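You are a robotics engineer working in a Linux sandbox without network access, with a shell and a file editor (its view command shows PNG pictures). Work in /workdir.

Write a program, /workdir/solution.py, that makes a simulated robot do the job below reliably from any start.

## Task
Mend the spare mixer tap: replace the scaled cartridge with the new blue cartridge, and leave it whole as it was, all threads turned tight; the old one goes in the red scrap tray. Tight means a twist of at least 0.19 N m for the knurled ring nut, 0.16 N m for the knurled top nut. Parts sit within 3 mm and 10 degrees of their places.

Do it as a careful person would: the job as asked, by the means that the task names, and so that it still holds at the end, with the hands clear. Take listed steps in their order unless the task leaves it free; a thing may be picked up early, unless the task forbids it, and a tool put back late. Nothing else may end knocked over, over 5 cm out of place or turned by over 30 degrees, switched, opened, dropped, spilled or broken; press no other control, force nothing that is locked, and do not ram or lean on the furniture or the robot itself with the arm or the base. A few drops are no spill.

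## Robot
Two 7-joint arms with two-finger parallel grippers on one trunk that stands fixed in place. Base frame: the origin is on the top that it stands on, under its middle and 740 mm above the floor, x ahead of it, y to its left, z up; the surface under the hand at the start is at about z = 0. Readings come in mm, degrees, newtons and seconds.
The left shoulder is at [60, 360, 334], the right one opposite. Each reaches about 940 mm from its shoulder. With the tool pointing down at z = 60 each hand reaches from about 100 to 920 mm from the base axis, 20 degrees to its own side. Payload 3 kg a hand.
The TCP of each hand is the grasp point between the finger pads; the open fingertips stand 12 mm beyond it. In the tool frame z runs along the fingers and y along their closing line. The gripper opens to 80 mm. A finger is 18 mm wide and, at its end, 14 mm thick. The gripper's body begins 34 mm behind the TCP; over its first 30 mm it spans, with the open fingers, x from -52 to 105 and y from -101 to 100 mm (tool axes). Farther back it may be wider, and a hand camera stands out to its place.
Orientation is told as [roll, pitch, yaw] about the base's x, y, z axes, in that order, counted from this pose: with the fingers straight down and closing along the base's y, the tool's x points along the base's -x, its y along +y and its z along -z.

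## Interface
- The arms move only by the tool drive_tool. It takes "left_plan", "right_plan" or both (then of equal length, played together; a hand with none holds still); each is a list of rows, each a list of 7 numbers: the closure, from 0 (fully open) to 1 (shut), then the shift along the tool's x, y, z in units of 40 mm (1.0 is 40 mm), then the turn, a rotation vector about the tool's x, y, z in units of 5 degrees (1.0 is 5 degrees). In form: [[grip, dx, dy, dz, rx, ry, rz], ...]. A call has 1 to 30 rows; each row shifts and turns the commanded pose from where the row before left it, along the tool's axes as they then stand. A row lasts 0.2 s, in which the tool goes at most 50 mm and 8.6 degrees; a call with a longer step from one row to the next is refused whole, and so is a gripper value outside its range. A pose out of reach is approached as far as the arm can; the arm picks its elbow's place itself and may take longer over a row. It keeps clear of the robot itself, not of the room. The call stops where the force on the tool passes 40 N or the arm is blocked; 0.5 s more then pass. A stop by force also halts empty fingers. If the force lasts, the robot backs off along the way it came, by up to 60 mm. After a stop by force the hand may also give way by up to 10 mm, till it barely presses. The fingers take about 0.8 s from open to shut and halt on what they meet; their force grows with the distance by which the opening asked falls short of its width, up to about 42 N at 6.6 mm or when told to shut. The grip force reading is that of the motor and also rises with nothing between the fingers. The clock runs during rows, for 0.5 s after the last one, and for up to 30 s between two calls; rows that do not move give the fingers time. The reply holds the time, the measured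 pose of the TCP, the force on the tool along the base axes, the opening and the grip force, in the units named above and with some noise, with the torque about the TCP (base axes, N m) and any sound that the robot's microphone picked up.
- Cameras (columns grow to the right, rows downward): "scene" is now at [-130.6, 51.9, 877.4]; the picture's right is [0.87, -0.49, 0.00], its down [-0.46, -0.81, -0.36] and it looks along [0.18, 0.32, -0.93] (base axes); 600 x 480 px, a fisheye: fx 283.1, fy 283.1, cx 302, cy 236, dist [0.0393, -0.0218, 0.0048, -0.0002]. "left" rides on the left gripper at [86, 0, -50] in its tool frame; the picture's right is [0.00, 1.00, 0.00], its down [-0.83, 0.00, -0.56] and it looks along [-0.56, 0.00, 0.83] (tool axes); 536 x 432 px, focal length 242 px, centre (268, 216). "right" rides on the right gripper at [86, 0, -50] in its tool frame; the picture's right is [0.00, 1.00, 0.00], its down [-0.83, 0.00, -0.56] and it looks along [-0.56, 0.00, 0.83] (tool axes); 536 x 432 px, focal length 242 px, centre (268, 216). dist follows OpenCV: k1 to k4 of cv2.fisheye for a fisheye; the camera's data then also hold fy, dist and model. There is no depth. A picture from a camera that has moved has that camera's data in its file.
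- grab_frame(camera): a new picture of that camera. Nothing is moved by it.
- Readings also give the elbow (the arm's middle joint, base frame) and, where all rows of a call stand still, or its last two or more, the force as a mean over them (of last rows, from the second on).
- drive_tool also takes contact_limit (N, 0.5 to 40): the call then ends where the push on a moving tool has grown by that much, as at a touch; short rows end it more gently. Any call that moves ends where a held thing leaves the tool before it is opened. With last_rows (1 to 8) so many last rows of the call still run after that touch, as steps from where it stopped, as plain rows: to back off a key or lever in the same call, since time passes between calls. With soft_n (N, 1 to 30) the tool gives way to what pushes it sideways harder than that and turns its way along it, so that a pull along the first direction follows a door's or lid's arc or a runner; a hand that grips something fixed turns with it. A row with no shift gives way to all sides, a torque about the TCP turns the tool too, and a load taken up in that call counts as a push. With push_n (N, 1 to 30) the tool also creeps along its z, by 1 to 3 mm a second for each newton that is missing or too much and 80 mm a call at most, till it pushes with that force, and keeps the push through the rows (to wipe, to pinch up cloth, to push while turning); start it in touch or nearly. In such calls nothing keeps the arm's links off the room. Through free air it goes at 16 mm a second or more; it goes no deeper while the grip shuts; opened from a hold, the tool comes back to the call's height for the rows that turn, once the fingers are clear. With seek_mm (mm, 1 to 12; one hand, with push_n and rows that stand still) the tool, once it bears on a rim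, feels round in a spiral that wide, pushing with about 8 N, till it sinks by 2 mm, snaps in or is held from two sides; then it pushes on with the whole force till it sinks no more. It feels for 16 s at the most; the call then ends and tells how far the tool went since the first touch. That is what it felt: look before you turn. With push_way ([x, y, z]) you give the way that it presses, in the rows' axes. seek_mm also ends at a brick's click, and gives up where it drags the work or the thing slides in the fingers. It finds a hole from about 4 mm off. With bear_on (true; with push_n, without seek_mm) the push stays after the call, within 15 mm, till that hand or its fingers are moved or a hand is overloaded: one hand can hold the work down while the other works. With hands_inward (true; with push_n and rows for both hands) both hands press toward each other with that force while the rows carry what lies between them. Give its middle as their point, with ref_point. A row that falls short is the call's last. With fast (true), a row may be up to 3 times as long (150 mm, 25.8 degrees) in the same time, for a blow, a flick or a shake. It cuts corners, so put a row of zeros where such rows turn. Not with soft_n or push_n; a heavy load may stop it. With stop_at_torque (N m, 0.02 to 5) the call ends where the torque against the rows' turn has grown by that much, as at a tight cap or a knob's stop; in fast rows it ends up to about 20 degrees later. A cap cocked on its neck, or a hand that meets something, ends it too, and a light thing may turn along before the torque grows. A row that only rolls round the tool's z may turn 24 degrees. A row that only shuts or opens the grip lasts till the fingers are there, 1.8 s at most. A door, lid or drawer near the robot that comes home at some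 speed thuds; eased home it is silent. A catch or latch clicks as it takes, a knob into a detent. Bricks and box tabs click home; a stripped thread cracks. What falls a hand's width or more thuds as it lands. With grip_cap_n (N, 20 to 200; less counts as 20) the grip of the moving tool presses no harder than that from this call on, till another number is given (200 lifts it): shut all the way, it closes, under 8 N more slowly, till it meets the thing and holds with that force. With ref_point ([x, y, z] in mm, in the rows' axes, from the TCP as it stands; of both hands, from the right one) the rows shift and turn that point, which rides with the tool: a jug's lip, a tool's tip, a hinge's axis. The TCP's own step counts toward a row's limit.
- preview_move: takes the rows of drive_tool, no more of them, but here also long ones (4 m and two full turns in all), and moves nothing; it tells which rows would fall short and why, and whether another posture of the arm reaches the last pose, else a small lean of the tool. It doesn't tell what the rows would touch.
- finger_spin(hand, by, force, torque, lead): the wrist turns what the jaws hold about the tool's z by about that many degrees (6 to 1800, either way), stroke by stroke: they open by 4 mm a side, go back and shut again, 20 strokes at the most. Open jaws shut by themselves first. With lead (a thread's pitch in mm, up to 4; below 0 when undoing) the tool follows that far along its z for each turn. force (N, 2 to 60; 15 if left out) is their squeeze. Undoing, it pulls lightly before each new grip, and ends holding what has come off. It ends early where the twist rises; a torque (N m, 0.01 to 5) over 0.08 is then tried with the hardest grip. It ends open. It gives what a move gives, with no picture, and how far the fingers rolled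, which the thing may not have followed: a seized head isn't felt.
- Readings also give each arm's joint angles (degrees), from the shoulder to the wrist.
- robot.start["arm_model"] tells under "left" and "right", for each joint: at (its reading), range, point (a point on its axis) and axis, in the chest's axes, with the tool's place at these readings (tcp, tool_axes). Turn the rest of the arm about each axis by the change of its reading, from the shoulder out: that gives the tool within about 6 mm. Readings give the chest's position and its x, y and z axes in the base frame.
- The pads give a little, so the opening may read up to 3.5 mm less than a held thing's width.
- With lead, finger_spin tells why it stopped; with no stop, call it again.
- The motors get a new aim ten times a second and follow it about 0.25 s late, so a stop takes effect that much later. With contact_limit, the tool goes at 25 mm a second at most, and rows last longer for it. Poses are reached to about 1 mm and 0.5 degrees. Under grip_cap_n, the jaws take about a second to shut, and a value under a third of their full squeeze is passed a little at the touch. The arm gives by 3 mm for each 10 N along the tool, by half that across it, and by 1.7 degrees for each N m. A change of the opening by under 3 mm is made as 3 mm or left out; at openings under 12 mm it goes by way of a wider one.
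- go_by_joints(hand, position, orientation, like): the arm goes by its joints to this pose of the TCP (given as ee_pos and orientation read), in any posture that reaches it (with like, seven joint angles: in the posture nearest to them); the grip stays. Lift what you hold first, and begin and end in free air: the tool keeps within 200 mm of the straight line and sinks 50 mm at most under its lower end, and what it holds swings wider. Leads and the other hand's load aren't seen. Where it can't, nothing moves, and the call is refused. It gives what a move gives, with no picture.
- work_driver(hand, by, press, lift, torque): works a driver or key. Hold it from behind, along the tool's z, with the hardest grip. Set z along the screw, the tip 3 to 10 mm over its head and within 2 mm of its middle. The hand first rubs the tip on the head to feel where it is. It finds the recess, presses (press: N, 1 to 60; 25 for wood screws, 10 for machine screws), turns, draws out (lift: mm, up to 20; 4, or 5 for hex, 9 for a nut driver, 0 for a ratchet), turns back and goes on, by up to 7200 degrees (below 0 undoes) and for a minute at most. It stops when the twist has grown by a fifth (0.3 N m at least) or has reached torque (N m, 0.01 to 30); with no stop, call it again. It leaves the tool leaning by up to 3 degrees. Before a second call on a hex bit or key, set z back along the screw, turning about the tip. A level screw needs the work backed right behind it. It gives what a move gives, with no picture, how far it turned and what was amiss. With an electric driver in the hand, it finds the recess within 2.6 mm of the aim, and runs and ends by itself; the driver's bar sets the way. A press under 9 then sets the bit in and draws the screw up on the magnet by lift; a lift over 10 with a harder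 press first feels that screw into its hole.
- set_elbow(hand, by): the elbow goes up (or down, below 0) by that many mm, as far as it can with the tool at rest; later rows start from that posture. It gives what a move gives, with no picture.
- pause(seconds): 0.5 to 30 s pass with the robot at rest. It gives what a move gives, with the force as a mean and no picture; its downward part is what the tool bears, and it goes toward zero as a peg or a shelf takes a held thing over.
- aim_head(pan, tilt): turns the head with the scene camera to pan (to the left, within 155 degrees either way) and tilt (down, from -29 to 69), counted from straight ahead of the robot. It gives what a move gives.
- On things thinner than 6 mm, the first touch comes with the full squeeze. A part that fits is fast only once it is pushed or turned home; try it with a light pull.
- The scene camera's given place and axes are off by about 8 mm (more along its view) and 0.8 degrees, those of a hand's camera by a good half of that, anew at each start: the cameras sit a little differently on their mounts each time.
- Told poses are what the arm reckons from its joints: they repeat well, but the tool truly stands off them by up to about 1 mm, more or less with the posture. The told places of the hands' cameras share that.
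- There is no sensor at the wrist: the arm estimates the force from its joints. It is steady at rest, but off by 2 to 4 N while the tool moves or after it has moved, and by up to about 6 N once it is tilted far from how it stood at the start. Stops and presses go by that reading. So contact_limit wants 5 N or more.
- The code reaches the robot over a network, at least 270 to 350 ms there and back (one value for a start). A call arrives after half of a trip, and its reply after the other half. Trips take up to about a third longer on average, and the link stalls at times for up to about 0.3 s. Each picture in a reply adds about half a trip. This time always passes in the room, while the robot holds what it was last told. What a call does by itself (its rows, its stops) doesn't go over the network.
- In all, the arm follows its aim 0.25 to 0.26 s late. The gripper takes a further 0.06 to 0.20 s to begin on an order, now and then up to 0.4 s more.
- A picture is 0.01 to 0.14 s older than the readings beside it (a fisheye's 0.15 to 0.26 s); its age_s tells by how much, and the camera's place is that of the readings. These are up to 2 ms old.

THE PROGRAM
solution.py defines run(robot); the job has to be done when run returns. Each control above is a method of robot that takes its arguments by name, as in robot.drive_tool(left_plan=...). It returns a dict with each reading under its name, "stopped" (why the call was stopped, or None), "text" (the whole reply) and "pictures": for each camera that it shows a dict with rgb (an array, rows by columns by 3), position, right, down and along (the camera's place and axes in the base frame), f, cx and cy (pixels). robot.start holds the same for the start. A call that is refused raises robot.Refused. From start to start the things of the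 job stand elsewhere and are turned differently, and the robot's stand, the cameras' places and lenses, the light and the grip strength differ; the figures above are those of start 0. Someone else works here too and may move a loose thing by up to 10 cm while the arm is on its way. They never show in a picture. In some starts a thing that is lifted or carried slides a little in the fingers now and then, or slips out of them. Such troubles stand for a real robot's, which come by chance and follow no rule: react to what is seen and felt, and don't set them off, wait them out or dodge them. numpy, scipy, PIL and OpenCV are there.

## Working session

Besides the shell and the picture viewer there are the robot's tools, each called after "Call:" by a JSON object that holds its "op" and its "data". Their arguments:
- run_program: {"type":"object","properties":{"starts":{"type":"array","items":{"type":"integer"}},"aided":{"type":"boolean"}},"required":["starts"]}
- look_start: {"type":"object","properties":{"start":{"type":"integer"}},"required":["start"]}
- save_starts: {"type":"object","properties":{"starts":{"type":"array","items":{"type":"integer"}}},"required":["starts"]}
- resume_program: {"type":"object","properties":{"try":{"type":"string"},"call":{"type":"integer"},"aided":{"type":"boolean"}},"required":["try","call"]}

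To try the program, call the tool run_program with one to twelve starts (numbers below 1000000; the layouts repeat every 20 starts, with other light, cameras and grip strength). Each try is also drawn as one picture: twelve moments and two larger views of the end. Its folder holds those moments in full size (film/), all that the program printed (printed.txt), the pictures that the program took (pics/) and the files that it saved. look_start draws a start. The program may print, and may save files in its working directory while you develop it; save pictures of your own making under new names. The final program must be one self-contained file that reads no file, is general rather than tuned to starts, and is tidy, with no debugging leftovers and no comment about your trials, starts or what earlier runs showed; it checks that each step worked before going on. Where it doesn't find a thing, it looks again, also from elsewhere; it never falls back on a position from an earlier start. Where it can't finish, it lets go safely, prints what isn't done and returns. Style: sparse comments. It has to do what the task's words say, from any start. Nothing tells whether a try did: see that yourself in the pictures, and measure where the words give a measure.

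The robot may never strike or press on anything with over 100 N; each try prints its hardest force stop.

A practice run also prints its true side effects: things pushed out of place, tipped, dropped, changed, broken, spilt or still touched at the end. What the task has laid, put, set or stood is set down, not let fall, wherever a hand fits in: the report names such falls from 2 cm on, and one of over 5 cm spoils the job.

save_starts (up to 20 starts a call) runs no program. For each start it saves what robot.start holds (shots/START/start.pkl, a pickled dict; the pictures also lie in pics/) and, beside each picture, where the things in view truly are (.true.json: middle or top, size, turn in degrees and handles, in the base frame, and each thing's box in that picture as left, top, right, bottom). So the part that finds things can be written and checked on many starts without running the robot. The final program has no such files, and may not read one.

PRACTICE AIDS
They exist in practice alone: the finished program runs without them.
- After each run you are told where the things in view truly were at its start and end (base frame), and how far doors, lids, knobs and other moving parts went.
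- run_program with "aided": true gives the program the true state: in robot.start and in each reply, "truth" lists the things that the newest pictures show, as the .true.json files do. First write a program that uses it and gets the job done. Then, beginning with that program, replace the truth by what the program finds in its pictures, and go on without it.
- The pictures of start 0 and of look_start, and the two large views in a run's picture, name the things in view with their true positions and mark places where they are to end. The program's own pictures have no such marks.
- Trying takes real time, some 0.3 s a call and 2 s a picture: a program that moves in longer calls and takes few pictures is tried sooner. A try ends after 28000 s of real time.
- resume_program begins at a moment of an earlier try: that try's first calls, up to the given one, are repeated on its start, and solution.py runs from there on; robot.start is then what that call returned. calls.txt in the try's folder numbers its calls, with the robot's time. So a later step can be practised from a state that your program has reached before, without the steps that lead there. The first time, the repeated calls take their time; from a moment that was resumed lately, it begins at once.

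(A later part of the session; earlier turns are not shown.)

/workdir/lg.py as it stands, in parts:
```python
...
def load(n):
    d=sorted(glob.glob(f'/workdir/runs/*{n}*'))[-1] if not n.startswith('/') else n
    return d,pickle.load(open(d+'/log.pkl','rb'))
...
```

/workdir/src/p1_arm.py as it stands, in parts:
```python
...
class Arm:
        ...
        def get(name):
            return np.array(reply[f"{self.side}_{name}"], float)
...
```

```bash
cd /workdir && cat src/p4_bench.py src/p5_parts.py; cat src/dev1.py
```

```text
FINGERS = 30


def hand_points(opening):
    """Points on the underside of the fingers (the first FINGERS), the palm, the camera and the wrist, in tool axes."""
    fingers = [[x, side * (opening / 2 + y), z] for x in (-10, 0, 10) for side in (-1, 1)
               for y, z in ((0, 12), (7, 12), (14, 12), (20, -8), (29, -20))]
    palm = [[x, y, z] for x, z in ((-32, -52), (-21, -34), (0, -34), (21, -34), (32, -52)) for y in np.linspace(-103, 103, 19)]
    cameras = [[x, y, z] for x, z in ((-53, -43), (-42, -43), (45, -70), (60, -65), (74, -56), (86, -48), (98, -50), (111, -66))
               for y in (-17, 0, 17)]
    wrist = [heading(a) * r - Z * z for a in range(0, 360, 20) for r, z in ((48, 100), (65, 170), (70, 250))]
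    return np.array(fingers + palm + cameras + wrist, float)


def stereo(first, second):
    """Points on the edges that two pictures, taken side by side, both show."""
    (place, axes), (other, _) = first.pose, second.pose
    right = unit(other - place)
    down = unit(np.cross(axes[:, 2], right))
    rays = np.dstack([(np.indices(first.size).T - first.centre) / first.f, np.ones(first.size[::-1])])
    rays = rays @ [right, down, np.cross(right, down)]
    pictures, good = [], True
    for view in (first, second):
        pixels = view.project(view.pose[0] + rays * 100)
        picture = np.clip((view.sample(view.log, pixels) - np.median(view.log)) * 90 + 150, 0, 255)
        pictures.append(np.pad(picture.astype(np.uint8), ((0, 0), (64, 0), (0, 0))))
        good &= cv2.erode(view.sample(view.clear, pixels), np.ones((9, 9))) > 0.99
    shift = cv2.StereoSGBM_create(0, 64, 5, 600, 2400, 1, 31, 15, 80, 1).compute(*pictures)[:, 64:] / 16
    slope = ndimage.gaussian_filter(pictures[0][:, 64:].astype(np.float32), (1.2, 1.2, 0), order=(0, 1, 0))
    good &= (shift > 5) & (np.abs(slope).max(2) > 2) & (np.arange(first.size[0]) - shift > 6)
    points = place + rays[good] * (first.f * np.linalg.norm(other - place) / shift[good, None])
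    return points[(points[:, 2] > -15) & (cKDTree(first.body).query(points)[0] > 110)]


class Bench:
    """Heights of what stands on the bench: known things, what stereo pairs show, and all that hides the bare bench."""

    LOW, HIGH, CELL, LAYER = np.array([-100.0, -560.0]), np.array([750.0, 860.0]), 5.0, 10.0

    def __init__(self):
        self.shape = ((self.HIGH - self.LOW) / self.CELL).astype(int)
        self.xy = np.moveaxis(np.indices(self.shape), 0, -1) * self.CELL + self.LOW
        self.votes, self.solid = np.zeros((2, 30, *self.shape), np.float32)
        self.things, self.maps = {}, {}
        self.seen = self.tall = np.zeros(self.shape, np.float32)

    def cells(self, points):
        return tuple(np.moveaxis(np.clip(np.round((points[..., :2] - self.LOW) / self.CELL).astype(int), 0, self.shape - 1), -1, 0))

    def widen(self, image, margin):
        return cv2.dilate(image, (disc(margin / self.CELL) > 0).astype(np.uint8))

    def measure(self, first, second):
        points = stereo(first, second)
        points = points[((points[:, :2] > self.LOW) & (points[:, :2] < self.HIGH)).all(1)]
        layers = np.clip(np.round(points[:, 2] / self.LAYER), 0, len(self.solid) - 1).astype(int)
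        np.add.at(self.solid, (layers, *self.cells(points)), ((points - first.pose[0]) ** 2).sum(1) / first.f ** 2)

    def carve(self, view):
        bare = view.bare.astype(np.float32)
        weight = 0.4 if np.mean(view.rgb[view.bare].max(1, initial=0) > 240) > 0.1 else 1.0
        place, axes = view.pose
        K = np.array([[view.f, 0, view.centre[0]], [0, view.f, view.centre[1]], [0, 0, 1]])
        for layer, votes in enumerate(self.votes):
            corner = at(self.LOW, layer * self.LAYER) - place
            if corner[2] < -60:
                warp = K @ axes.T @ np.array([Y * self.CELL, X * self.CELL, corner]).T
                ahead = (self.xy - place[:2]) @ axes[:2, 2] + corner[2] * axes[2, 2] > 30
                seen = cv2.warpPerspective(bare, warp, tuple(self.shape[::-1]), flags=cv2.INTER_LINEAR | cv2.WARP_INVERSE_MAP)
                votes += weight * ahead * (seen > 0.9)

    def footprint(self, piece):
        cells = (piece[:, 1::-1] - self.LOW[::-1]) / self.CELL
        mask = np.zeros(self.shape, np.uint8)
        return cv2.fillConvexPoly(mask, cv2.convexHull(np.round(cells * 16).astype(np.int32)), 1, shift=4)

    def conclude(self, feet):
        """Work out the heights of all that was seen, apart from the known things and the arms' feet."""
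        for foot in feet:
            self.put(str(foot), [piece + at(foot, 0) for piece in FOOT])
            self.votes[2:, np.linalg.norm(self.xy - foot[:2], axis=2) < 190] = 1
        known = np.max([self.footprint(piece) for pieces in self.things.values() for piece in pieces], axis=0)
        carved = np.cumprod(self.votes < 1, axis=0).sum(0) * self.LAYER * (1 - self.widen(known, 25))
        solid = (ndimage.uniform_filter(self.solid, 3) > 5.5) & (self.solid > 10)
        tops = ((solid.T * np.arange(1, len(solid) + 1)).T.max(0) * self.LAYER * (1 - self.widen(known, 12))).astype(np.float32)
        near = self.widen(tops, 20)
        self.seen = np.maximum(np.where(near > 0, np.minimum(carved, near + 10), carved), tops * (tops > 50)).astype(np.float32)
        self.tall = self.widen(tops * (self.xy[..., 0] > 150), 30)
        self.maps = {}

    def put(self, name, pieces):
        self.things[name] = pieces
        self.maps = {}

    def heights(self, margin, *without):
        """The height of what stands within margin of each cell; a margin below 0 discounts the blur of what was seen."""
        if (margin, without) not in self.maps:
            heights = self.seen if margin > 0 else np.maximum(-self.widen(-self.seen, -margin) - 10, 0)
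            for name, pieces in self.things.items():
                for piece in pieces if name not in without else []:
                    heights = np.maximum(heights, self.footprint(piece) * np.float32(piece[:, 2].max()))
            self.maps[margin, without] = self.widen(heights, max(margin, 0))
        return self.maps[margin, without]

    def under(self, points, margin, *without):
        return self.heights(margin, *without)[self.cells(points)]

    def headroom(self, points):
        """The least height of each set of points above the tall things round the bench."""
        return np.min(points[..., 2] - self.tall[self.cells(points)], axis=-1)

    def room(self, points, margin, *without):
        """The least height of each set of points above what stands within margin of them."""
        under = self.under(points, margin, *without)
        return np.min(points[..., 2] - np.where(under > 0, under, -12.0), axis=-1, initial=np.inf)


FOOT = [drum(85, 0, 300), box(-160, 0, -100, 100, 0, 140)]
TRAY_SHELL = [box(-57.5, 57.5, -47.5, 47.5, 0, 4)] + [box(x, x, -47.5, 47.5, 0, 25) for x in (-55, 55)] + [
    box(-57.5, 57.5, y, y, 0, 25) for y in (-45, 45)]
TAP = BOARD + [box(-3, 23, -70, 70, 0, 12), drum(27, 0, 96)]
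SPOUT = [box(25, 75, -10.5, 10.5, 45, 76), box(75, 146, -10.5, 10.5, 45, 82)]


def dotted(views, pose):
    """Whether the lever shows the red dot and the blue one that its top bears."""
    patch = np.mgrid[26:37, 1:9, 10:11].reshape(3, -1).T
    red, blue = placed([patch * [1, -1, 1], patch], pose)
    warmth = [[view.sample(view.tint, view.project(dot)) @ [1, 0, -1] for dot in (red, blue)] for view in views]
    return max(warm.max() - cold.min() for warm, cold in warmth) > 0.6


CARTRIDGE = [drum(17.3, 0, 33), drum(12.5, 33, 46)]
CARTRIDGE_TOP = [drum(17.3, 33, 33), drum(12.5, 33, 46)]
ROUND, NEAR = tuple(np.arange(0, 180, 7.5)), tuple(np.arange(-37.5, 38, 7.5))

# A way to hold a part: how high and how wide, how far from its middle, and at which turns of the hand against it.
# In a skewed hold the jaws turn the part square as they shut.
Hold = namedtuple("Hold", "grip width shift turns skewed", defaults=(0, ROUND, False))
# A hand that comes to a part under the spout goes down so far back from it, and in and out level.
Grasp = namedtuple("Grasp", "arm yaw lean back play", defaults=(0, 16))


class Part:
    """A part of the tap. Heights in the tap are those of its foot; the others count from its foot.

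    rims: the circles (radius, height) that show on it; hollow: the radius of the opening in its foot;
    holds: for each way that it may lie, its usual hold and the spare ones; entry: where it starts to go onto the tap;
    rest: where it then comes to lie; seat: where it is home; probe: the opening with which the fingertips feel its top."""

    def __init__(self, name, rims, height, hollow, holds, entry, rest, seat, probe, extra=()):
        self.name, self.height, self.holds = name, height, holds
        self.entry, self.rest, self.seat, self.probe = entry, rest, seat, probe
        self.form = rims, hollow, list(extra)
        self.pose = self.grasp = self.pitch = None
        self.sure = self.fallen = self.hidden = False
        self.lie(0)
        self.held(0, 0)
        self.hang, self.raised, self.shunned, self.tried = self.grip, 0.0, [], []

    @property
    def grip(self):
        return self.hold.grip

    @property
    def width(self):
        return self.hold.width

    @property
    def usual(self):
        return self.holds[self.pitch][0]

    def lie(self, pitch):
        """Take the shape that it has upright (0), on its side (90) or upside down (180)."""
        if pitch == self.pitch:
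            return
        rims, hollow, extra = self.form
        radius, shoulder = rims[0][0], rims[1][1]
        self.pitch, self.hold = pitch, self.holds[pitch][0]
        self.axes, self.foot = {0: (np.eye(3), np.zeros(3)), 90: (rot(Y * 90), Z * radius - X * shoulder / 2),
                                180: (rot(X * 180), Z * self.height)}[pitch]

        def laid(pieces):
            return [piece @ self.axes.T + self.foot for piece in pieces]

        self.pieces = laid([drum(radius, 0, rims[-1][1]), drum(7, 0, self.height)] + extra)
        self.points = np.concatenate([np.linspace(piece.mean(0), piece[::len(piece) // 25 + 1], 5).reshape(-1, 3) for piece in self.pieces])
        self.skin, self.spindle = laid([drum(0.85 * radius, shoulder, shoulder), drum(2, 52, 68)])
        if pitch == 90:
            self.flats = self.outline = laid(CARTRIDGE + [drum(4.8, 46, 61)])
        else:
            rims = [rims[1], rims[0], (hollow, 0)] + rims[2:] if pitch else rims
            self.flats = laid([drum(r, z, z) for r, z in rims])
            self.outline = laid([drum(radius, 0, shoulder)]) + self.flats[1:]

    def spot(self, yaw, facing=0.0):
        """The way from its origin to the TCP of a hand that takes it at this yaw."""
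        return heading(yaw if self.hold.turns is ROUND else facing) * self.hold.shift + Z * self.grip

    def target(self, yaw):
        return self.pose[:3] + self.spot(yaw, self.pose[3])

    def gape(self, yaw, play):
        """How wide the fingers open to come down on it at this yaw, with so much play."""
        skew = np.radians(abs(wrap(yaw - self.pose[3], 180))) if self.hold.skewed and self.pose is not None else 0
        return min(self.width / np.cos(skew) + 18 * np.tan(skew) + play, 80)

    def held(self, turn, lean):
        """Take it as held by a hand that came turned and leant so against it."""
        turn -= wrap(turn, 180) * self.hold.skewed
        self.turn = tool(turn, lean).T
        self.offset = self.turn @ -self.spot(turn)

    def carried(self, points=None):
        """Its points, or others that go with it, in the axes of the tool that holds it."""
        return (self.points if points is None else points) @ self.turn.T + self.offset


def round_holds(grip, width):
    return {pitch: [Hold(z, width, shift) for shift in (0, 6, -6)] for pitch, z in ((0, grip), (180, max(grip, 17)))}


BAR_HOLDS = [Hold(14, 20, shift, NEAR, True) for shift in (45, 70)]
LEVER_HOLDS = {0: [Hold(14.5, 37.4, 0, NEAR)] + BAR_HOLDS, 180: [Hold(14, 20.4, 45, (0,))] + BAR_HOLDS}
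CARTRIDGE_HOLDS = {0: [Hold(49, 24.8), Hold(62, 9.5), Hold(73, 6)],
                   90: [Hold(17.3, 34.6, 0, (0,)), Hold(17.3, 34.6, -8, (0,)), Hold(35.5, 46, 6.5, (90,)), Hold(17.3, 34.6, 0, NEAR, True)]}


def cartridge(name):
    return Part(name, [(17.3, 0), (17.3, 33), (12.5, 46)], 72, 0, CARTRIDGE_HOLDS, 101, 71, 71, 0)


import pickle, sys, traceback
np.set_printoptions(suppress=True, precision=2, linewidth=200)
NAMES = ('blue cartridge', 'lever', 'dome', 'top nut', 'ring nut', 'scaled', 'red scrap tray', 'old cartridge')
class Rec:
    def __init__(s, robot):
        s.r, s.start, s.Refused, s.log = robot, robot.start, robot.Refused, []
    def __getattr__(s, name):
        fn = getattr(s.r, name)
        def call(**kw):
            f, st = sys._getframe(1), []
            while f and f.f_code.co_name != 'run':
                n = f.f_code.co_name
                if 'part' in f.f_locals and hasattr(f.f_locals['part'], 'name'): n += ':' + f.f_locals['part'].name
                st.append(n); f = f.f_back
            e = dict(call=name, kw=kw, stack=st[::-1]); s.log.append(e)
            r = fn(**kw)
            e['reply'] = {k: v for k, v in r.items() if k != 'pictures'}
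            if name == 'grab_frame':
                p = dict(r['pictures'][kw['camera']]); p['rgb'] = cv2.imencode('.png', np.asarray(p['rgb']))[1]; e['pic'] = p
                e['mount'] = JOB[0].arms[kw['camera'] == 'right'].mount.copy()
            return r
        return call
JOB = []
_init, _run = Mender.__init__, run
def _new(self, robot):
    JOB.append(self); _init(self, robot)
Mender.__init__ = _new
def run(robot):
    rec = Rec(robot)
    try:
        _run(rec)
    except Exception:
        print(traceback.format_exc()[-900:])
    j = JOB[0]
    pickle.dump(dict(log=rec.log, start={k: v for k, v in robot.start.items() if k != 'pictures'},
                     state={k: getattr(j, k, None) for k in ('tap', 'axis', 'tray')}, heights=j.bench.heights(1), seen=j.bench.seen, tall=j.bench.tall, things=j.bench.things), open('log.pkl', 'wb'))
```

Call:
{"op": "run_program", "data": {"starts": [1026,1043,1044,1045,1046,1049,1051,1052,1054,1056,1057,1059], "aided": true}}

```text
start 1026: the program ran to its end; ended at 1077 s after 627 calls; force stops 0; side effects: none; picture: runs/051_start1026/film.png
truly, at the start (base frame, mm): blue cartridge middle [180.0, 105.0, 36.0], turned -81.0 degrees; loose chrome lever middle [282.0, 85.0, 125.0], turned -90.0 degrees; chrome dome middle [282.0, 45.0, 103.0], turned -90.0 degrees; knurled top nut middle [282.0, 45.0, 141.0], turned -90.0 degrees; mend scrap top [282.0, 285.0, 4.0], turned -90.0 degrees; vent tube middle [462.0, -93.0, 51.0], turned 90.0 degrees; vent tube middle [462.0, -155.0, 51.0], turned 90.0 degrees; tap leaflet middle [613.0, 240.0, 133.0], turned -93.0 degrees; vent tube middle [462.0, -217.0, 51.0], turned 90.0 degrees; red scrap tray middle [282.0, 285.0, 13.0], turned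 -90.0 degrees; pan support middle [347.0, 600.0, 22.0], turned -70.0 degrees; vent stand middle [462.0, -155.0, 23.0], turned -90.0 degrees
truly, at the end (base frame, mm): loose chrome lever middle [282.0, 84.0, 125.0], turned -90.0 degrees; knurled ring nut middle [282.0, 45.0, 100.0], turned 147.0 degrees; chrome dome middle [282.0, 45.0, 103.0], turned -95.0 degrees; knurled top nut middle [282.0, 45.0, 141.0], turned 128.0 degrees; scaled cartridge middle [281.0, 282.0, 40.0], turned -83.0 degrees; mend scrap top [282.0, 285.0, 4.0], turned -90.0 degrees; red scrap tray middle [282.0, 285.0, 13.0], turned -90.0 degrees; tap leaflet middle [613.0, 240.0, 133.0], turned -93.0 degrees; pan support middle [347.0, 600.0, 22.0], turned -70.0 degrees; vent tube middle [462.0, -93.0, 51.0], turned 90.0 degrees; green baby bottle middle [357.0, -100.0, 55.0], turned -70.0 degrees; yellow hood middle [247.0, -93.0, 23.0], turned 90.0 degrees
The tap is mended.

start 1043: the program ran to its end; ended at 870 s after 503 calls; force stops 0; side effects: none; picture: runs/051_start1043/film.png
truly, at the start (base frame, mm): blue cartridge middle [389.0, -26.0, 36.0], turned -111.0 degrees; loose chrome lever middle [282.0, 85.0, 125.0], turned -90.0 degrees; chrome dome middle [282.0, 45.0, 103.0], turned -90.0 degrees; knurled top nut middle [282.0, 45.0, 141.0], turned -90.0 degrees; mend scrap top [282.0, 285.0, 4.0], turned -90.0 degrees; vent tube middle [462.0, -93.0, 51.0], turned 90.0 degrees; vent tube middle [462.0, -155.0, 51.0], turned 90.0 degrees; tap leaflet middle [559.0, 237.0, 133.0], turned -83.0 degrees; vent tube middle [462.0, -217.0, 51.0], turned 90.0 degrees; green baby bottle middle [357.0, -100.0, 55.0], turned -70.0 degrees; vent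 stand middle [462.0, -155.0, 23.0], turned -90.0 degrees; yellow baby bottle middle [357.0, -183.0, 55.0], turned -50.0 degrees; pan support middle [347.0, 600.0, 22.0], turned -70.0 degrees; red scrap tray middle [282.0, 285.0, 13.0], turned -90.0 degrees; yellow hood middle [247.0, -93.0, 23.0], turned 90.0 degrees
truly, at the end (base frame, mm): loose chrome lever middle [283.0, 84.0, 125.0], turned -91.0 degrees; chrome dome middle [282.0, 45.0, 103.0], turned -90.0 degrees; knurled top nut middle [282.0, 45.0, 141.0], turned 129.0 degrees; scaled cartridge middle [281.0, 281.0, 40.0], turned -83.0 degrees; mend scrap top [282.0, 285.0, 4.0], turned -90.0 degrees; red scrap tray middle [282.0, 285.0, 13.0], turned -90.0 degrees; tap leaflet middle [559.0, 237.0, 133.0], turned -83.0 degrees; pan support middle [347.0, 600.0, 22.0], turned -70.0 degrees; vent tube middle [462.0, -93.0, 51.0], turned 90.0 degrees; green baby bottle middle [357.0, -100.0, 55.0], turned -70.0 degrees; yellow hood middle [247.0, -93.0, 23.0], turned 90.0 degrees; coffee pot ring middle [172.0, 610.0, 6.0], turned 90.0 degrees
The tap is mended.

start 1044: the program ran to its end; ended at 916 s after 505 calls; force stops 0; side effects: none; picture: runs/051_start1044/film.png
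truly, at the start (base frame, mm): blue cartridge middle [370.0, 187.0, 36.0], turned 107.0 degrees; loose chrome lever middle [282.0, 135.0, 125.0], turned -90.0 degrees; chrome dome middle [282.0, 95.0, 103.0], turned -90.0 degrees; knurled top nut middle [282.0, 95.0, 141.0], turned -90.0 degrees; mend scrap top [198.0, 279.0, 4.0], turned 81.0 degrees; vent tube middle [462.0, -43.0, 51.0], turned 90.0 degrees; vent tube middle [462.0, -105.0, 51.0], turned 90.0 degrees; vent tube middle [462.0, -167.0, 51.0], turned 90.0 degrees; green baby bottle middle [357.0, -50.0, 55.0], turned -70.0 degrees; tap leaflet middle [616.0, 197.0, 133.0], turned -88.0 degrees; vent stand middle [462.0, -105.0, 23.0], turned -90.0 degrees; yellow baby bottle middle [357.0, -133.0, 55.0], turned -50.0 degrees; pan support middle [347.0, 650.0, 22.0], turned -70.0 degrees; yellow hood middle [247.0, -43.0, 23.0], turned 90.0 degrees
truly, at the end (base frame, mm): loose chrome lever middle [282.0, 134.0, 125.0], turned -91.0 degrees; chrome dome middle [282.0, 95.0, 103.0], turned -90.0 degrees; knurled top nut middle [282.0, 95.0, 141.0], turned 124.0 degrees; scaled cartridge middle [215.0, 276.0, 40.0], turned -31.0 degrees; mend scrap top [198.0, 279.0, 4.0], turned 81.0 degrees; red scrap tray middle [198.0, 279.0, 13.0], turned 81.0 degrees; tap leaflet middle [616.0, 197.0, 133.0], turned -88.0 degrees; pan support middle [347.0, 650.0, 22.0], turned -70.0 degrees; coffee pot ring middle [172.0, 660.0, 6.0], turned 90.0 degrees; yellow hood middle [247.0, -43.0, 23.0], turned 90.0 degrees; green baby bottle middle [357.0, -50.0, 55.0], turned -70.0 degrees
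The tap is mended.

start 1045: the program ran to its end; ended at 1000 s after 589 calls; force stops 0; side effects: none; picture: runs/051_start1045/film.png
truly, at the start (base frame, mm): blue cartridge middle [366.0, 163.0, 36.0], turned 161.0 degrees; loose chrome lever middle [282.0, 85.0, 125.0], turned -90.0 degrees; chrome dome middle [282.0, 45.0, 103.0], turned -90.0 degrees; knurled top nut middle [282.0, 45.0, 141.0], turned -90.0 degrees; mend scrap top [217.0, 238.0, 4.0], turned -173.0 degrees; vent tube middle [462.0, -93.0, 51.0], turned 90.0 degrees; vent tube middle [462.0, -155.0, 51.0], turned 90.0 degrees; tap leaflet middle [612.0, 176.0, 133.0], turned -86.0 degrees; green baby bottle middle [357.0, -100.0, 55.0], turned -70.0 degrees; vent tube middle [462.0, -217.0, 51.0], turned 90.0 degrees; vent stand middle [462.0, -155.0, 23.0], turned -90.0 degrees; pan support middle [347.0, 600.0, 22.0], turned -70.0 degrees; yellow baby bottle middle [357.0, -183.0, 55.0], turned -50.0 degrees; yellow hood middle [247.0, -93.0, 23.0], turned 90.0 degrees; pink collar middle [247.0, -171.0, 10.0], turned 90.0 degrees
truly, at the end (base frame, mm): loose chrome lever middle [282.0, 84.0, 125.0], turned -91.0 degrees; chrome dome middle [282.0, 45.0, 103.0], turned -90.0 degrees; knurled top nut middle [282.0, 45.0, 141.0], turned 129.0 degrees; scaled cartridge middle [217.0, 239.0, 40.0], turned -52.0 degrees; mend scrap top [217.0, 238.0, 4.0], turned -173.0 degrees; red scrap tray middle [217.0, 238.0, 13.0], turned -173.0 degrees; tap leaflet middle [612.0, 176.0, 133.0], turned -86.0 degrees; pan support middle [347.0, 600.0, 22.0], turned -70.0 degrees; coffee pot ring middle [172.0, 610.0, 6.0], turned 90.0 degrees; yellow hood middle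 [247.0, -93.0, 23.0], turned 90.0 degrees; green baby bottle middle [357.0, -100.0, 55.0], turned -70.0 degrees
The tap is mended.

start 1046: the program ran to its end; ended at 849 s after 494 calls; force stops 0; side effects: none; picture: runs/051_start1046/film.png
truly, at the start (base frame, mm): blue cartridge middle [180.0, 105.0, 36.0], turned -81.0 degrees; loose chrome lever middle [282.0, 85.0, 125.0], turned -90.0 degrees; chrome dome middle [282.0, 45.0, 103.0], turned -90.0 degrees; knurled top nut middle [282.0, 45.0, 141.0], turned -90.0 degrees; mend scrap top [282.0, 285.0, 4.0], turned -90.0 degrees; vent tube middle [462.0, -93.0, 51.0], turned 90.0 degrees; tap leaflet middle [613.0, 240.0, 133.0], turned -93.0 degrees; vent tube middle [462.0, -155.0, 51.0], turned 90.0 degrees; pan support middle [347.0, 600.0, 22.0], turned -70.0 degrees; vent tube middle [462.0, -217.0, 51.0], turned 90.0 degrees; vent stand middle [462.0, -155.0, 23.0], turned -90.0 degrees; red scrap tray middle [282.0, 285.0, 13.0], turned -90.0 degrees; green baby bottle middle [357.0, -100.0, 55.0], turned -70.0 degrees
truly, at the end (base frame, mm): loose chrome lever middle [282.0, 84.0, 125.0], turned -90.0 degrees; chrome dome middle [282.0, 45.0, 103.0], turned -90.0 degrees; knurled top nut middle [282.0, 45.0, 141.0], turned 127.0 degrees; scaled cartridge middle [279.0, 283.0, 40.0], turned -82.0 degrees; mend scrap top [282.0, 285.0, 4.0], turned -90.0 degrees; red scrap tray middle [282.0, 285.0, 13.0], turned -90.0 degrees; tap leaflet middle [613.0, 240.0, 133.0], turned -93.0 degrees; pan support middle [347.0, 600.0, 22.0], turned -70.0 degrees; vent tube middle [462.0, -93.0, 51.0], turned 90.0 degrees; green baby bottle middle [357.0, -100.0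, 55.0], turned -70.0 degrees; yellow hood middle [247.0, -93.0, 23.0], turned 90.0 degrees; coffee pot ring middle [172.0, 610.0, 6.0], turned 90.0 degrees
The tap is mended.

start 1049: the program ran to its end; ended at 868 s after 485 calls; force stops 0; side effects: none; picture: runs/051_start1049/film.png
truly, at the start (base frame, mm): blue cartridge middle [140.0, 72.0, 36.0], turned -87.0 degrees; loose chrome lever middle [282.0, 85.0, 125.0], turned -90.0 degrees; chrome dome middle [282.0, 45.0, 103.0], turned -90.0 degrees; knurled top nut middle [282.0, 45.0, 141.0], turned -90.0 degrees; mend scrap top [282.0, 285.0, 4.0], turned -90.0 degrees; vent tube middle [462.0, -93.0, 51.0], turned 90.0 degrees; vent tube middle [462.0, -155.0, 51.0], turned 90.0 degrees; vent tube middle [462.0, -217.0, 51.0], turned 90.0 degrees; vent stand middle [462.0, -155.0, 23.0], turned -90.0 degrees; pan support middle [347.0, 600.0, 22.0], turned -70.0 degrees; green baby bottle middle [357.0, -100.0, 55.0], turned -70.0 degrees; yellow baby bottle middle [357.0, -183.0, 55.0], turned -50.0 degrees; tap leaflet middle [567.0, 177.0, 133.0], turned -105.0 degrees; baby bottle leaflet middle [631.0, -405.0, 133.0], turned -90.0 degrees; red scrap tray middle [282.0, 285.0, 13.0], turned -90.0 degrees; yellow hood middle [247.0, -93.0, 23.0], turned 90.0 degrees
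truly, at the end (base frame, mm): loose chrome lever middle [281.0, 84.0, 125.0], turned -90.0 degrees; chrome dome middle [282.0, 45.0, 103.0], turned -90.0 degrees; knurled top nut middle [282.0, 45.0, 141.0], turned 126.0 degrees; scaled cartridge middle [280.0, 282.0, 40.0], turned -82.0 degrees; mend scrap top [282.0, 285.0, 4.0], turned -90.0 degrees; red scrap tray middle [282.0, 285.0, 13.0], turned -90.0 degrees; tap leaflet middle [567.0, 177.0, 133.0], turned -105.0 degrees; pan support middle [347.0, 600.0, 22.0], turned -70.0 degrees; vent tube middle [462.0, -93.0, 51.0], turned 90.0 degrees; green baby bottle middle [357.0, -100.0, 55.0], turned -70.0 degrees; yellow hood middle [247.0, -93.0, 23.0], turned 90.0 degrees; coffee pot ring middle [172.0, 610.0, 6.0], turned 90.0 degrees
The tap is mended.

start 1051: the program ran to its end; ended at 875 s after 504 calls; force stops 0; side effects: none; picture: runs/051_start1051/film.png
truly, at the start (base frame, mm): blue cartridge middle [164.0, 231.0, 36.0], turned 19.0 degrees; loose chrome lever middle [282.0, 85.0, 125.0], turned -90.0 degrees; chrome dome middle [282.0, 45.0, 103.0], turned -90.0 degrees; knurled top nut middle [282.0, 45.0, 141.0], turned -90.0 degrees; mend scrap top [282.0, 285.0, 4.0], turned -90.0 degrees; tap leaflet middle [625.0, 74.0, 133.0], turned -91.0 degrees; vent tube middle [462.0, -93.0, 51.0], turned 90.0 degrees; vent tube middle [462.0, -155.0, 51.0], turned 90.0 degrees; vent tube middle [462.0, -217.0, 51.0], turned 90.0 degrees; vent stand middle [462.0, -155.0, 23.0], turned -90.0 degrees; green baby bottle middle [357.0, -100.0, 55.0], turned -70.0 degrees; pan support middle [347.0, 600.0, 22.0], turned -70.0 degrees; yellow baby bottle middle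 [357.0, -183.0, 55.0], turned -50.0 degrees
truly, at the end (base frame, mm): loose chrome lever middle [282.0, 84.0, 125.0], turned -90.0 degrees; chrome dome middle [282.0, 45.0, 103.0], turned -91.0 degrees; knurled top nut middle [282.0, 45.0, 141.0], turned 128.0 degrees; scaled cartridge middle [280.0, 282.0, 40.0], turned -83.0 degrees; mend scrap top [282.0, 285.0, 4.0], turned -90.0 degrees; red scrap tray middle [282.0, 285.0, 13.0], turned -90.0 degrees; tap leaflet middle [625.0, 74.0, 133.0], turned -91.0 degrees; pan support middle [347.0, 600.0, 22.0], turned -70.0 degrees; vent tube middle [462.0, -93.0, 51.0], turned 90.0 degrees; green baby bottle middle [357.0, -100.0, 55.0], turned -70.0 degrees; yellow hood middle [247.0, -93.0, 23.0], turned 90.0 degrees; coffee pot ring middle [172.0, 610.0, 6.0], turned 90.0 degrees
The tap is mended.

start 1052: the program ran to its end; ended at 843 s after 491 calls; force stops 0; side effects: none; picture: runs/051_start1052/film.png
truly, at the start (base frame, mm): blue cartridge middle [125.0, 200.0, 36.0], turned -144.0 degrees; loose chrome lever middle [282.0, 85.0, 125.0], turned -90.0 degrees; chrome dome middle [282.0, 45.0, 103.0], turned -90.0 degrees; knurled top nut middle [282.0, 45.0, 141.0], turned -90.0 degrees; mend scrap top [254.0, 230.0, 4.0], turned 167.0 degrees; vent tube middle [462.0, -93.0, 51.0], turned 90.0 degrees; tap leaflet middle [609.0, 141.0, 133.0], turned -93.0 degrees; vent tube middle [462.0, -155.0, 51.0], turned 90.0 degrees; green baby bottle middle [357.0, -100.0, 55.0], turned -70.0 degrees; vent tube middle [462.0, -217.0, 51.0], turned 90.0 degrees; vent stand middle [462.0, -155.0, 23.0], turned -90.0 degrees; pan support middle [347.0, 600.0, 22.0],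 turned -70.0 degrees; yellow baby bottle middle [357.0, -183.0, 55.0], turned -50.0 degrees; yellow hood middle [247.0, -93.0, 23.0], turned 90.0 degrees
truly, at the end (base frame, mm): scaled cartridge middle [253.0, 226.0, 40.0], turned -27.0 degrees; red scrap tray middle [254.0, 230.0, 13.0], turned 167.0 degrees; yellow hood middle [247.0, -93.0, 23.0], turned 90.0 degrees; coffee pot ring middle [172.0, 610.0, 6.0], turned 90.0 degrees; green baby bottle middle [357.0, -100.0, 55.0], turned -70.0 degrees; pan support middle [347.0, 600.0, 22.0], turned -70.0 degrees
The tap is mended.

start 1054: the program ran to its end; ended at 883 s after 515 calls; force stops 0; side effects: none; picture: runs/051_start1054/film.png
truly, at the start (base frame, mm): blue cartridge middle [178.0, 169.0, 36.0], turned -108.0 degrees; loose chrome lever middle [282.0, 85.0, 125.0], turned -90.0 degrees; chrome dome middle [282.0, 45.0, 103.0], turned -90.0 degrees; knurled top nut middle [282.0, 45.0, 141.0], turned -90.0 degrees; mend scrap top [282.0, 285.0, 4.0], turned -90.0 degrees; vent tube middle [462.0, -93.0, 51.0], turned 90.0 degrees; tap leaflet middle [559.0, 195.0, 133.0], turned -106.0 degrees; vent tube middle [462.0, -155.0, 51.0], turned 90.0 degrees; green baby bottle middle [357.0, -100.0, 55.0], turned -70.0 degrees; vent tube middle [462.0, -217.0, 51.0], turned 90.0 degrees; pan support middle [347.0, 600.0, 22.0], turned -70.0 degrees; vent stand middle [462.0, -155.0, 23.0], turned -90.0 degrees; yellow baby bottle middle [357.0, -183.0, 55.0], turned -50.0 degrees
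truly, at the end (base frame, mm): loose chrome lever middle [281.0, 84.0, 125.0], turned -90.0 degrees; chrome dome middle [282.0, 45.0, 103.0], turned -91.0 degrees; knurled top nut middle [282.0, 45.0, 141.0], turned 127.0 degrees; scaled cartridge middle [281.0, 281.0, 40.0], turned -83.0 degrees; mend scrap top [282.0, 285.0, 4.0], turned -90.0 degrees; red scrap tray middle [282.0, 285.0, 13.0], turned -90.0 degrees; tap leaflet middle [559.0, 195.0, 133.0], turned -106.0 degrees; pan support middle [347.0, 600.0, 22.0], turned -70.0 degrees; vent tube middle [462.0, -93.0, 51.0], turned 90.0 degrees; green baby bottle middle [357.0, -100.0, 55.0], turned -70.0 degrees; yellow hood middle [247.0, -93.0, 23.0], turned 90.0 degrees; coffee pot ring middle [172.0, 610.0, 6.0], turned 90.0 degrees
The tap is mended.

start 1056: the program ran to its end; ended at 871 s after 530 calls; force stops 0; side effects: none; picture: runs/051_start1056/film.png
truly, at the start (base frame, mm): blue cartridge middle [380.0, -20.0, 36.0], turned -36.0 degrees; loose chrome lever middle [282.0, 85.0, 125.0], turned -90.0 degrees; chrome dome middle [282.0, 45.0, 103.0], turned -90.0 degrees; knurled top nut middle [282.0, 45.0, 141.0], turned -90.0 degrees; mend scrap top [151.0, 208.0, 4.0], turned 8.0 degrees; vent tube middle [462.0, -93.0, 51.0], turned 90.0 degrees; vent tube middle [462.0, -155.0, 51.0], turned 90.0 degrees; tap leaflet middle [534.0, 196.0, 133.0], turned -90.0 degrees; vent tube middle [462.0, -217.0, 51.0], turned 90.0 degrees; vent stand middle [462.0, -155.0, 23.0], turned -90.0 degrees; green baby bottle middle [357.0, -100.0, 55.0], turned -70.0 degrees; yellow baby bottle middle [357.0, -183.0, 55.0], turned -50.0 degrees; pan support middle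 [347.0, 600.0, 22.0], turned -70.0 degrees; baby bottle leaflet middle [631.0, -405.0, 133.0], turned -90.0 degrees
truly, at the end (base frame, mm): loose chrome lever middle [282.0, 84.0, 125.0], turned -90.0 degrees; chrome dome middle [282.0, 45.0, 103.0], turned -91.0 degrees; knurled top nut middle [282.0, 45.0, 141.0], turned 125.0 degrees; scaled cartridge middle [151.0, 205.0, 40.0], turned -49.0 degrees; red scrap tray middle [151.0, 208.0, 13.0], turned 8.0 degrees; yellow hood middle [247.0, -93.0, 23.0], turned 90.0 degrees; green baby bottle middle [357.0, -100.0, 55.0], turned -70.0 degrees; pink collar middle [247.0, -171.0, 10.0], turned 90.0 degrees; yellow baby bottle middle [357.0, -183.0, 55.0], turned -50.0 degrees; vent tube middle [462.0, -93.0, 51.0], turned 90.0 degrees; tap leaflet middle [534.0, 196.0, 133.0], turned -90.0 degrees
The tap is mended.

start 1057: the program ran to its end; ended at 964 s after 556 calls; force stops 0; side effects: none; picture: runs/051_start1057/film.png
truly, at the start (base frame, mm): blue cartridge middle [162.0, 236.0, 36.0], turned -117.0 degrees; loose chrome lever middle [282.0, 85.0, 125.0], turned -90.0 degrees; chrome dome middle [282.0, 45.0, 103.0], turned -90.0 degrees; knurled top nut middle [282.0, 45.0, 141.0], turned -90.0 degrees; mend scrap top [282.0, 285.0, 4.0], turned -90.0 degrees; pan support middle [347.0, 600.0, 22.0], turned -70.0 degrees; tap leaflet middle [532.0, 188.0, 133.0], turned -100.0 degrees; vent tube middle [462.0, -93.0, 51.0], turned 90.0 degrees; vent tube middle [462.0, -155.0, 51.0], turned 90.0 degrees; green baby bottle middle [357.0, -100.0, 55.0], turned -70.0 degrees; vent tube middle [462.0, -217.0, 51.0], turned 90.0 degrees; red scrap tray middle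 [282.0, 285.0, 13.0], turned -90.0 degrees; vent stand middle [462.0, -155.0, 23.0], turned -90.0 degrees
truly, at the end (base frame, mm): loose chrome lever middle [282.0, 84.0, 125.0], turned -90.0 degrees; chrome dome middle [282.0, 45.0, 103.0], turned -88.0 degrees; knurled top nut middle [282.0, 45.0, 141.0], turned 127.0 degrees; scaled cartridge middle [281.0, 282.0, 40.0], turned -83.0 degrees; mend scrap top [282.0, 285.0, 4.0], turned -90.0 degrees; tap leaflet middle [532.0, 188.0, 133.0], turned -100.0 degrees; red scrap tray middle [282.0, 285.0, 13.0], turned -90.0 degrees; pan support middle [347.0, 600.0, 22.0], turned -70.0 degrees; vent tube middle [462.0, -93.0, 51.0], turned 90.0 degrees; green baby bottle middle [357.0, -100.0, 55.0], turned -70.0 degrees; yellow hood middle [247.0, -93.0, 23.0], turned 90.0 degrees; coffee pot ring middle [172.0, 610.0, 6.0], turned 90.0 degrees
The tap is mended.

start 1059: the program ran to its end; ended at 855 s after 499 calls; force stops 1, the hardest at 40 N; side effects: none; picture: runs/051_start1059/film.png
truly, at the start (base frame, mm): blue cartridge middle [126.0, 201.0, 36.0], turned 10.0 degrees; loose chrome lever middle [282.0, 85.0, 125.0], turned -90.0 degrees; chrome dome middle [282.0, 45.0, 103.0], turned -90.0 degrees; knurled top nut middle [282.0, 45.0, 141.0], turned -90.0 degrees; mend scrap top [282.0, 285.0, 4.0], turned -90.0 degrees; vent tube middle [462.0, -93.0, 51.0], turned 90.0 degrees; vent tube middle [462.0, -155.0, 51.0], turned 90.0 degrees; vent tube middle [462.0, -217.0, 51.0], turned 90.0 degrees; vent stand middle [462.0, -155.0, 23.0], turned -90.0 degrees; green baby bottle middle [357.0, -100.0, 55.0], turned -70.0 degrees; pan support middle [347.0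, 600.0, 22.0], turned -70.0 degrees; tap leaflet middle [558.0, 229.0, 133.0], turned -88.0 degrees; yellow baby bottle middle [357.0, -183.0, 55.0], turned -50.0 degrees; yellow hood middle [247.0, -93.0, 23.0], turned 90.0 degrees
truly, at the end (base frame, mm): loose chrome lever middle [281.0, 84.0, 125.0], turned -90.0 degrees; chrome dome middle [282.0, 45.0, 103.0], turned -90.0 degrees; knurled top nut middle [282.0, 45.0, 141.0], turned 123.0 degrees; scaled cartridge middle [281.0, 284.0, 40.0], turned -82.0 degrees; mend scrap top [282.0, 285.0, 4.0], turned -90.0 degrees; red scrap tray middle [282.0, 285.0, 13.0], turned -90.0 degrees; tap leaflet middle [558.0, 229.0, 133.0], turned -88.0 degrees; pan support middle [347.0, 600.0, 22.0], turned -70.0 degrees; vent tube middle [462.0, -93.0, 51.0], turned 90.0 degrees; green baby bottle middle [357.0, -100.0, 55.0], turned -70.0 degrees; yellow hood middle [247.0, -93.0, 23.0], turned 90.0 degrees; coffee pot ring middle [172.0, 610.0, 6.0], turned 90.0 degrees
The tap is mended.
```

```bash
cd /workdir && cat > t56.py <<'E'
import lg,sys,glob,numpy as np
np.set_printoptions(suppress=True,precision=1,linewidth=200)
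for d in sorted(sum([glob.glob(f'runs/{p}*') for p in sys.argv[1:]],[])):
    n=d.split('/')[1]
    try: _,D=lg.load(n)
    except Exception: continue
    for i,e in enumerate(D['log']):
        r=e.get('reply') or {}
        s=r.get('stopped')
        if s and not any(k in e['kw'] for k in('contact_limit','stop_at_torque')) or (s and '40' in str(s)):
            side='left' if 'left_plan' in e['kw'] or e['kw'].get('hand')=='left' else 'right'
            print(n,i,'/'.join(e['stack']),'|',str(s)[:140],r[side+'_ee_pos'],r[side+'_wrist_force'])
E
python3 t56.py 050 051; python3 nts.py 051 150 | grep -v -E ' (carry|hold|down|standing|torque|choice|lower) ' | head -150
```

```text
050_start1007 410 install:dome/fit_on:dome/push/drive | stopped in row 2 (right hand): it sank and bears again, or is held from two sides; the commanded pose is now the measured one [281.2, 344.6, 117.2] [0.2, 2.2, 2.5]
050_start1027 291 install:new cartridge/fit_on:new cartridge/arrives/follow/drive | stopped in row 4 (right hand): the held thing left the tool; the commanded pose is now the measured one [372.1, 287.3, 133.3] [-1.6, -0.4, -0.5]
050_start1027 344 install:new cartridge/fit_on:new cartridge/arrives/follow/drive | stopped in row 4 (right hand): the held thing left the tool; the commanded pose is now the measured one [364.4, 293.3, 134.2] [-2.0, -0.9, 0.8]
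050_start1027 679 install:lever/fit_on:lever/push/drive | stopped in row 2 (right hand): it sank and bears again, or is held from two sides; the commanded pose is now the measured one [281.8, 343.8, 131.4] [-3.8, 3.3, -0.2]
050_start1029 265 install:new cartridge/fit_on:new cartridge/push/drive | stopped in row 2 (right hand): it sank and bears again, or is held from two sides; the commanded pose is now the measured one [282.5, 44.4, 120.0] [-1.0, 1.1, 1.2]
050_start1031 449 install:top nut/fit_on:top nut/arrives/follow/drive | stopped in row 1 (right hand): the held thing left the tool; the commanded pose is now the measured one [440.3, 208.0, 43.8] [-2.4, -0.6, -0.1]
050_start1032 266 install:new cartridge/fit_on:new cartridge/push/drive | stopped in row 2 (right hand): it sank and bears again, or is held from two sides; the commanded pose is now the measured one [281.5, 45.8, 119.9] [1.4, -1.4, -0.5]
050_start1032 396 install:dome/fit_on:dome/push/drive | stopped in row 2 (right hand): it sank and bears again, or is held from two sides; the commanded pose is now the measured one [280.4, 45.7, 111.2] [2.1, -7.0, 0.2]
050_start1032 430 install:lever/fit_on:lever/push/drive | stopped in row 2 (right hand): it sank and bears again, or is held from two sides; the commanded pose is now the measured one [282.8, 43.4, 131.9] [0.6, -1.8, -2.3]
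050_start1033 287 install:new cartridge/fit_on:new cartridge/push/drive | stopped in row 2 (left hand): it sank and bears again, or is held from two sides; the commanded pose is now the measured one [281.9, 344.6, 120.0] [-1.3, 3.6, -0.1]
050_start1038 194 remove:ring nut/unscrew:ring nut/drive | stopped in row 4 (right hand): the force on the tool passed its limit at 40 N (the readings are from after the stop); the commanded pose is  [232.2, -4.8, 111.2] [-0.6, -0.7, -0.6]
050_start1038 311 install:ring nut/fit_on:ring nut/push/drive | stopped in row 2 (right hand): it sank and bears again, or is held from two sides; the commanded pose is now the measured one [231.4, -4.7, 111.3] [-0.3, 0.7, -1.2]
050_start1040 287 install:ring nut/fit_on:ring nut/arrives/follow/drive | stopped in row 4 (right hand): the held thing left the tool; the commanded pose is now the measured one [333.8, 167.0, 108.8] [-1.5, -1.1, -1.1]
050_start1040 486 install:lever/fit_on:lever/push/drive | stopped in row 2 (right hand): it sank and bears again, or is held from two sides; the commanded pose is now the measured one [231.6, -6.4, 134.5] [-0.3, 0.2, 1.9]
050_start1040 533 install:top nut/fit_on:top nut/push/drive | stopped in row 2 (right hand): it sank and bears again, or is held from two sides; the commanded pose is now the measured one [231.4, -5.0, 154.8] [-0.7, -0.2, 0.6]
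050_start1042 291 install:new cartridge/fit_on:new cartridge/push/drive | stopped in row 2 (left hand): it sank and bears again, or is held from two sides; the commanded pose is now the measured one [280.8, 344.1, 119.8] [-2.3, -0.5, 0.4]
051_start1026 284 install:ring nut/fit_on:ring nut/arrives/follow/drive | stopped in row 4 (right hand): the held thing left the tool; the commanded pose is now the measured one [389.4, 249.9, 99.4] [1.1, 0.0, 0.6]
051_start1045 267 install:new cartridge/fit_on:new cartridge/push/drive | stopped in row 2 (right hand): it sank and bears again, or is held from two sides; the commanded pose is now the measured one [282.9, 44.9, 120.0] [0.8, 0.6, 1.7]
051_start1057 345 install:dome/fit_on:dome/arrives/follow/drive | stopped in row 5 (right hand): the held thing left the tool; the commanded pose is now the measured one [169.8, 49.4, 132.8] [-0.4, -1.0, -0.6]
051_start1059 382 install:lever/fit_on:lever/push/drive | stopped in row 2 (right hand): it sank and bears again, or is held from two sides; the commanded pose is now the measured one [281.1, 45.2, 131.7] [-0.4, -1.5, 0.5]
051_start1059 427 install:top nut/fit_on:top nut/lower:top nut/feel/move/drive | stopped in row 10 (right hand): the force on the tool passed its limit at 40 N (the readings are from after the stop); the commanded pose is [281.4, 45.1, 152.7] [0.2, -0.5, -0.7]
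== 51_start1026
  57 tapfit 0.33 [0.6520940661430359, 0.11377633363008499]
  287 dropped ring nut r at[389.3 249.9 99.3] lean-0 w0.0 inhand[ -0.9 -96.9 91.6] tilt180 
  296 spy ring nut v1 1.40p180e[-1.2 -0.5] 1.18p0e[ 0. -2.6] 0.41p0e[ -3.5 -221.1] moved97 tilt180
  308 spy ring nut v2 1.42p180e[-1.8 -0.2] 1.20p0e[-1.8 -0.1] -0.18p180e[-26.7 -25.9] moved1 tilt180
  315 spy ring nut v1 1.42p180e[-0.5 -0.5] moved2 tilt180
  321 plan ring nut 180 right -0.0 82.4 0 [ 6.86 -14.26 0. 141.46 94.03 84.51 -146.88] [ 6.94 -14.28 0. 141.49 94.06 84.43 -56.88]
  339 handover 45.5 45.0 [2. 3. 1.5] [-1.3 1.1 -0.9]
  T 3 3 3 3
== 51_start1043
  57 tapfit 0.38 [0.7843937277793884, 0.13343258202075958]
  T 3 3 3 3
== 51_start1044
  57 tapfit 0.38 [0.7554404139518738, 0.17834977805614471]
  T 3 3 3 3
== 51_start1045
  57 tapfit 0.41 [0.7522262334823608, 0.18996979296207428]
  268 seek new cartridge h-0.2 d[ 0.2 -0.2] F[0.8 0.6 1.7] went: [0.1, 0.2, -27.5] | : it sank and bears again, or is held from two sides; the commanded
  378 spy lever v1 0.29p0e[54.5 51.9] 0.20p0e[25.5 62. ] moved67 tilt0
  389 spy lever v2 0.96p0e[1.4 0.7] 0.45p0e[-26.7 20.4] 0.45p0e[58.6 55.9] moved67 tilt0
  403 draw_out lever ((14, 20, 45), (20, 15, 10, 5), (np.float64(44.92094712536812), 30, 0, 16), (array([160. , 120. , 16.89]), np.int64(15)))
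  426 spy lever v1 0.45p0e[33.9 6.2] 0.36p0e[16.8 3.4] 0.28p0e[45.7 12.8] moved32 tilt0
  439 spy lever v2 1.17p0e[2.6 0.9] 0.61p0e[100.8 107.9] 0.48p0e[16.4 5.5] moved32 tilt0
  T 3 3 3 3
== 51_start1046
  57 tapfit 0.45 [0.8045752048492432, 0.23526600003242493]
  T 3 3 3 3
== 51_start1049
  57 tapfit 0.39 [0.7528320550918579, 0.1595265418291092]
  T 3 3 3 3
== 51_start1051
  57 tapfit 0.39 [0.7450670003890991, 0.15692289173603058]
  T 3 3 3 3
== 51_start1052
  57 tapfit 0.42 [0.7818242907524109, 0.15068943798542023]
  T 3 3 3 3
== 51_start1054
  57 tapfit 0.45 [0.8078851699829102, 0.20160076022148132]
  T 3 3 3 3
== 51_start1056
  57 tapfit 0.4 [0.7176265716552734, 0.17325539886951447]
  239 draw_out new cartridge ((62, 9.5, 0), (20, 15, 10, 5), (np.float64(496.5), 30, 0, 16), (array([180., 60., 62.]), np.int64(0)))
  T 3 3 3 3
== 51_start1057
  57 tapfit 0.36 [0.724068284034729, 0.17691993713378906]
  348 dropped dome r at[169.8 49.4 132.8] lean-0 w0.0 inhand[ -0.4 -0.7 118.8] tilt0 
  T 3 3 3 3
== 51_start1059
  57 tapfit 0.43 [0.8154834508895874, 0.16325078904628754]
  383 seek lever h-0.2 d[-0.5 -0.3] F[-0.4 -1.5 0.5] went: [-0.8, -0.2, -13.1] | : it sank and bears again, or is held from two sides; the commanded pos
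  T 3 3 3 3
```

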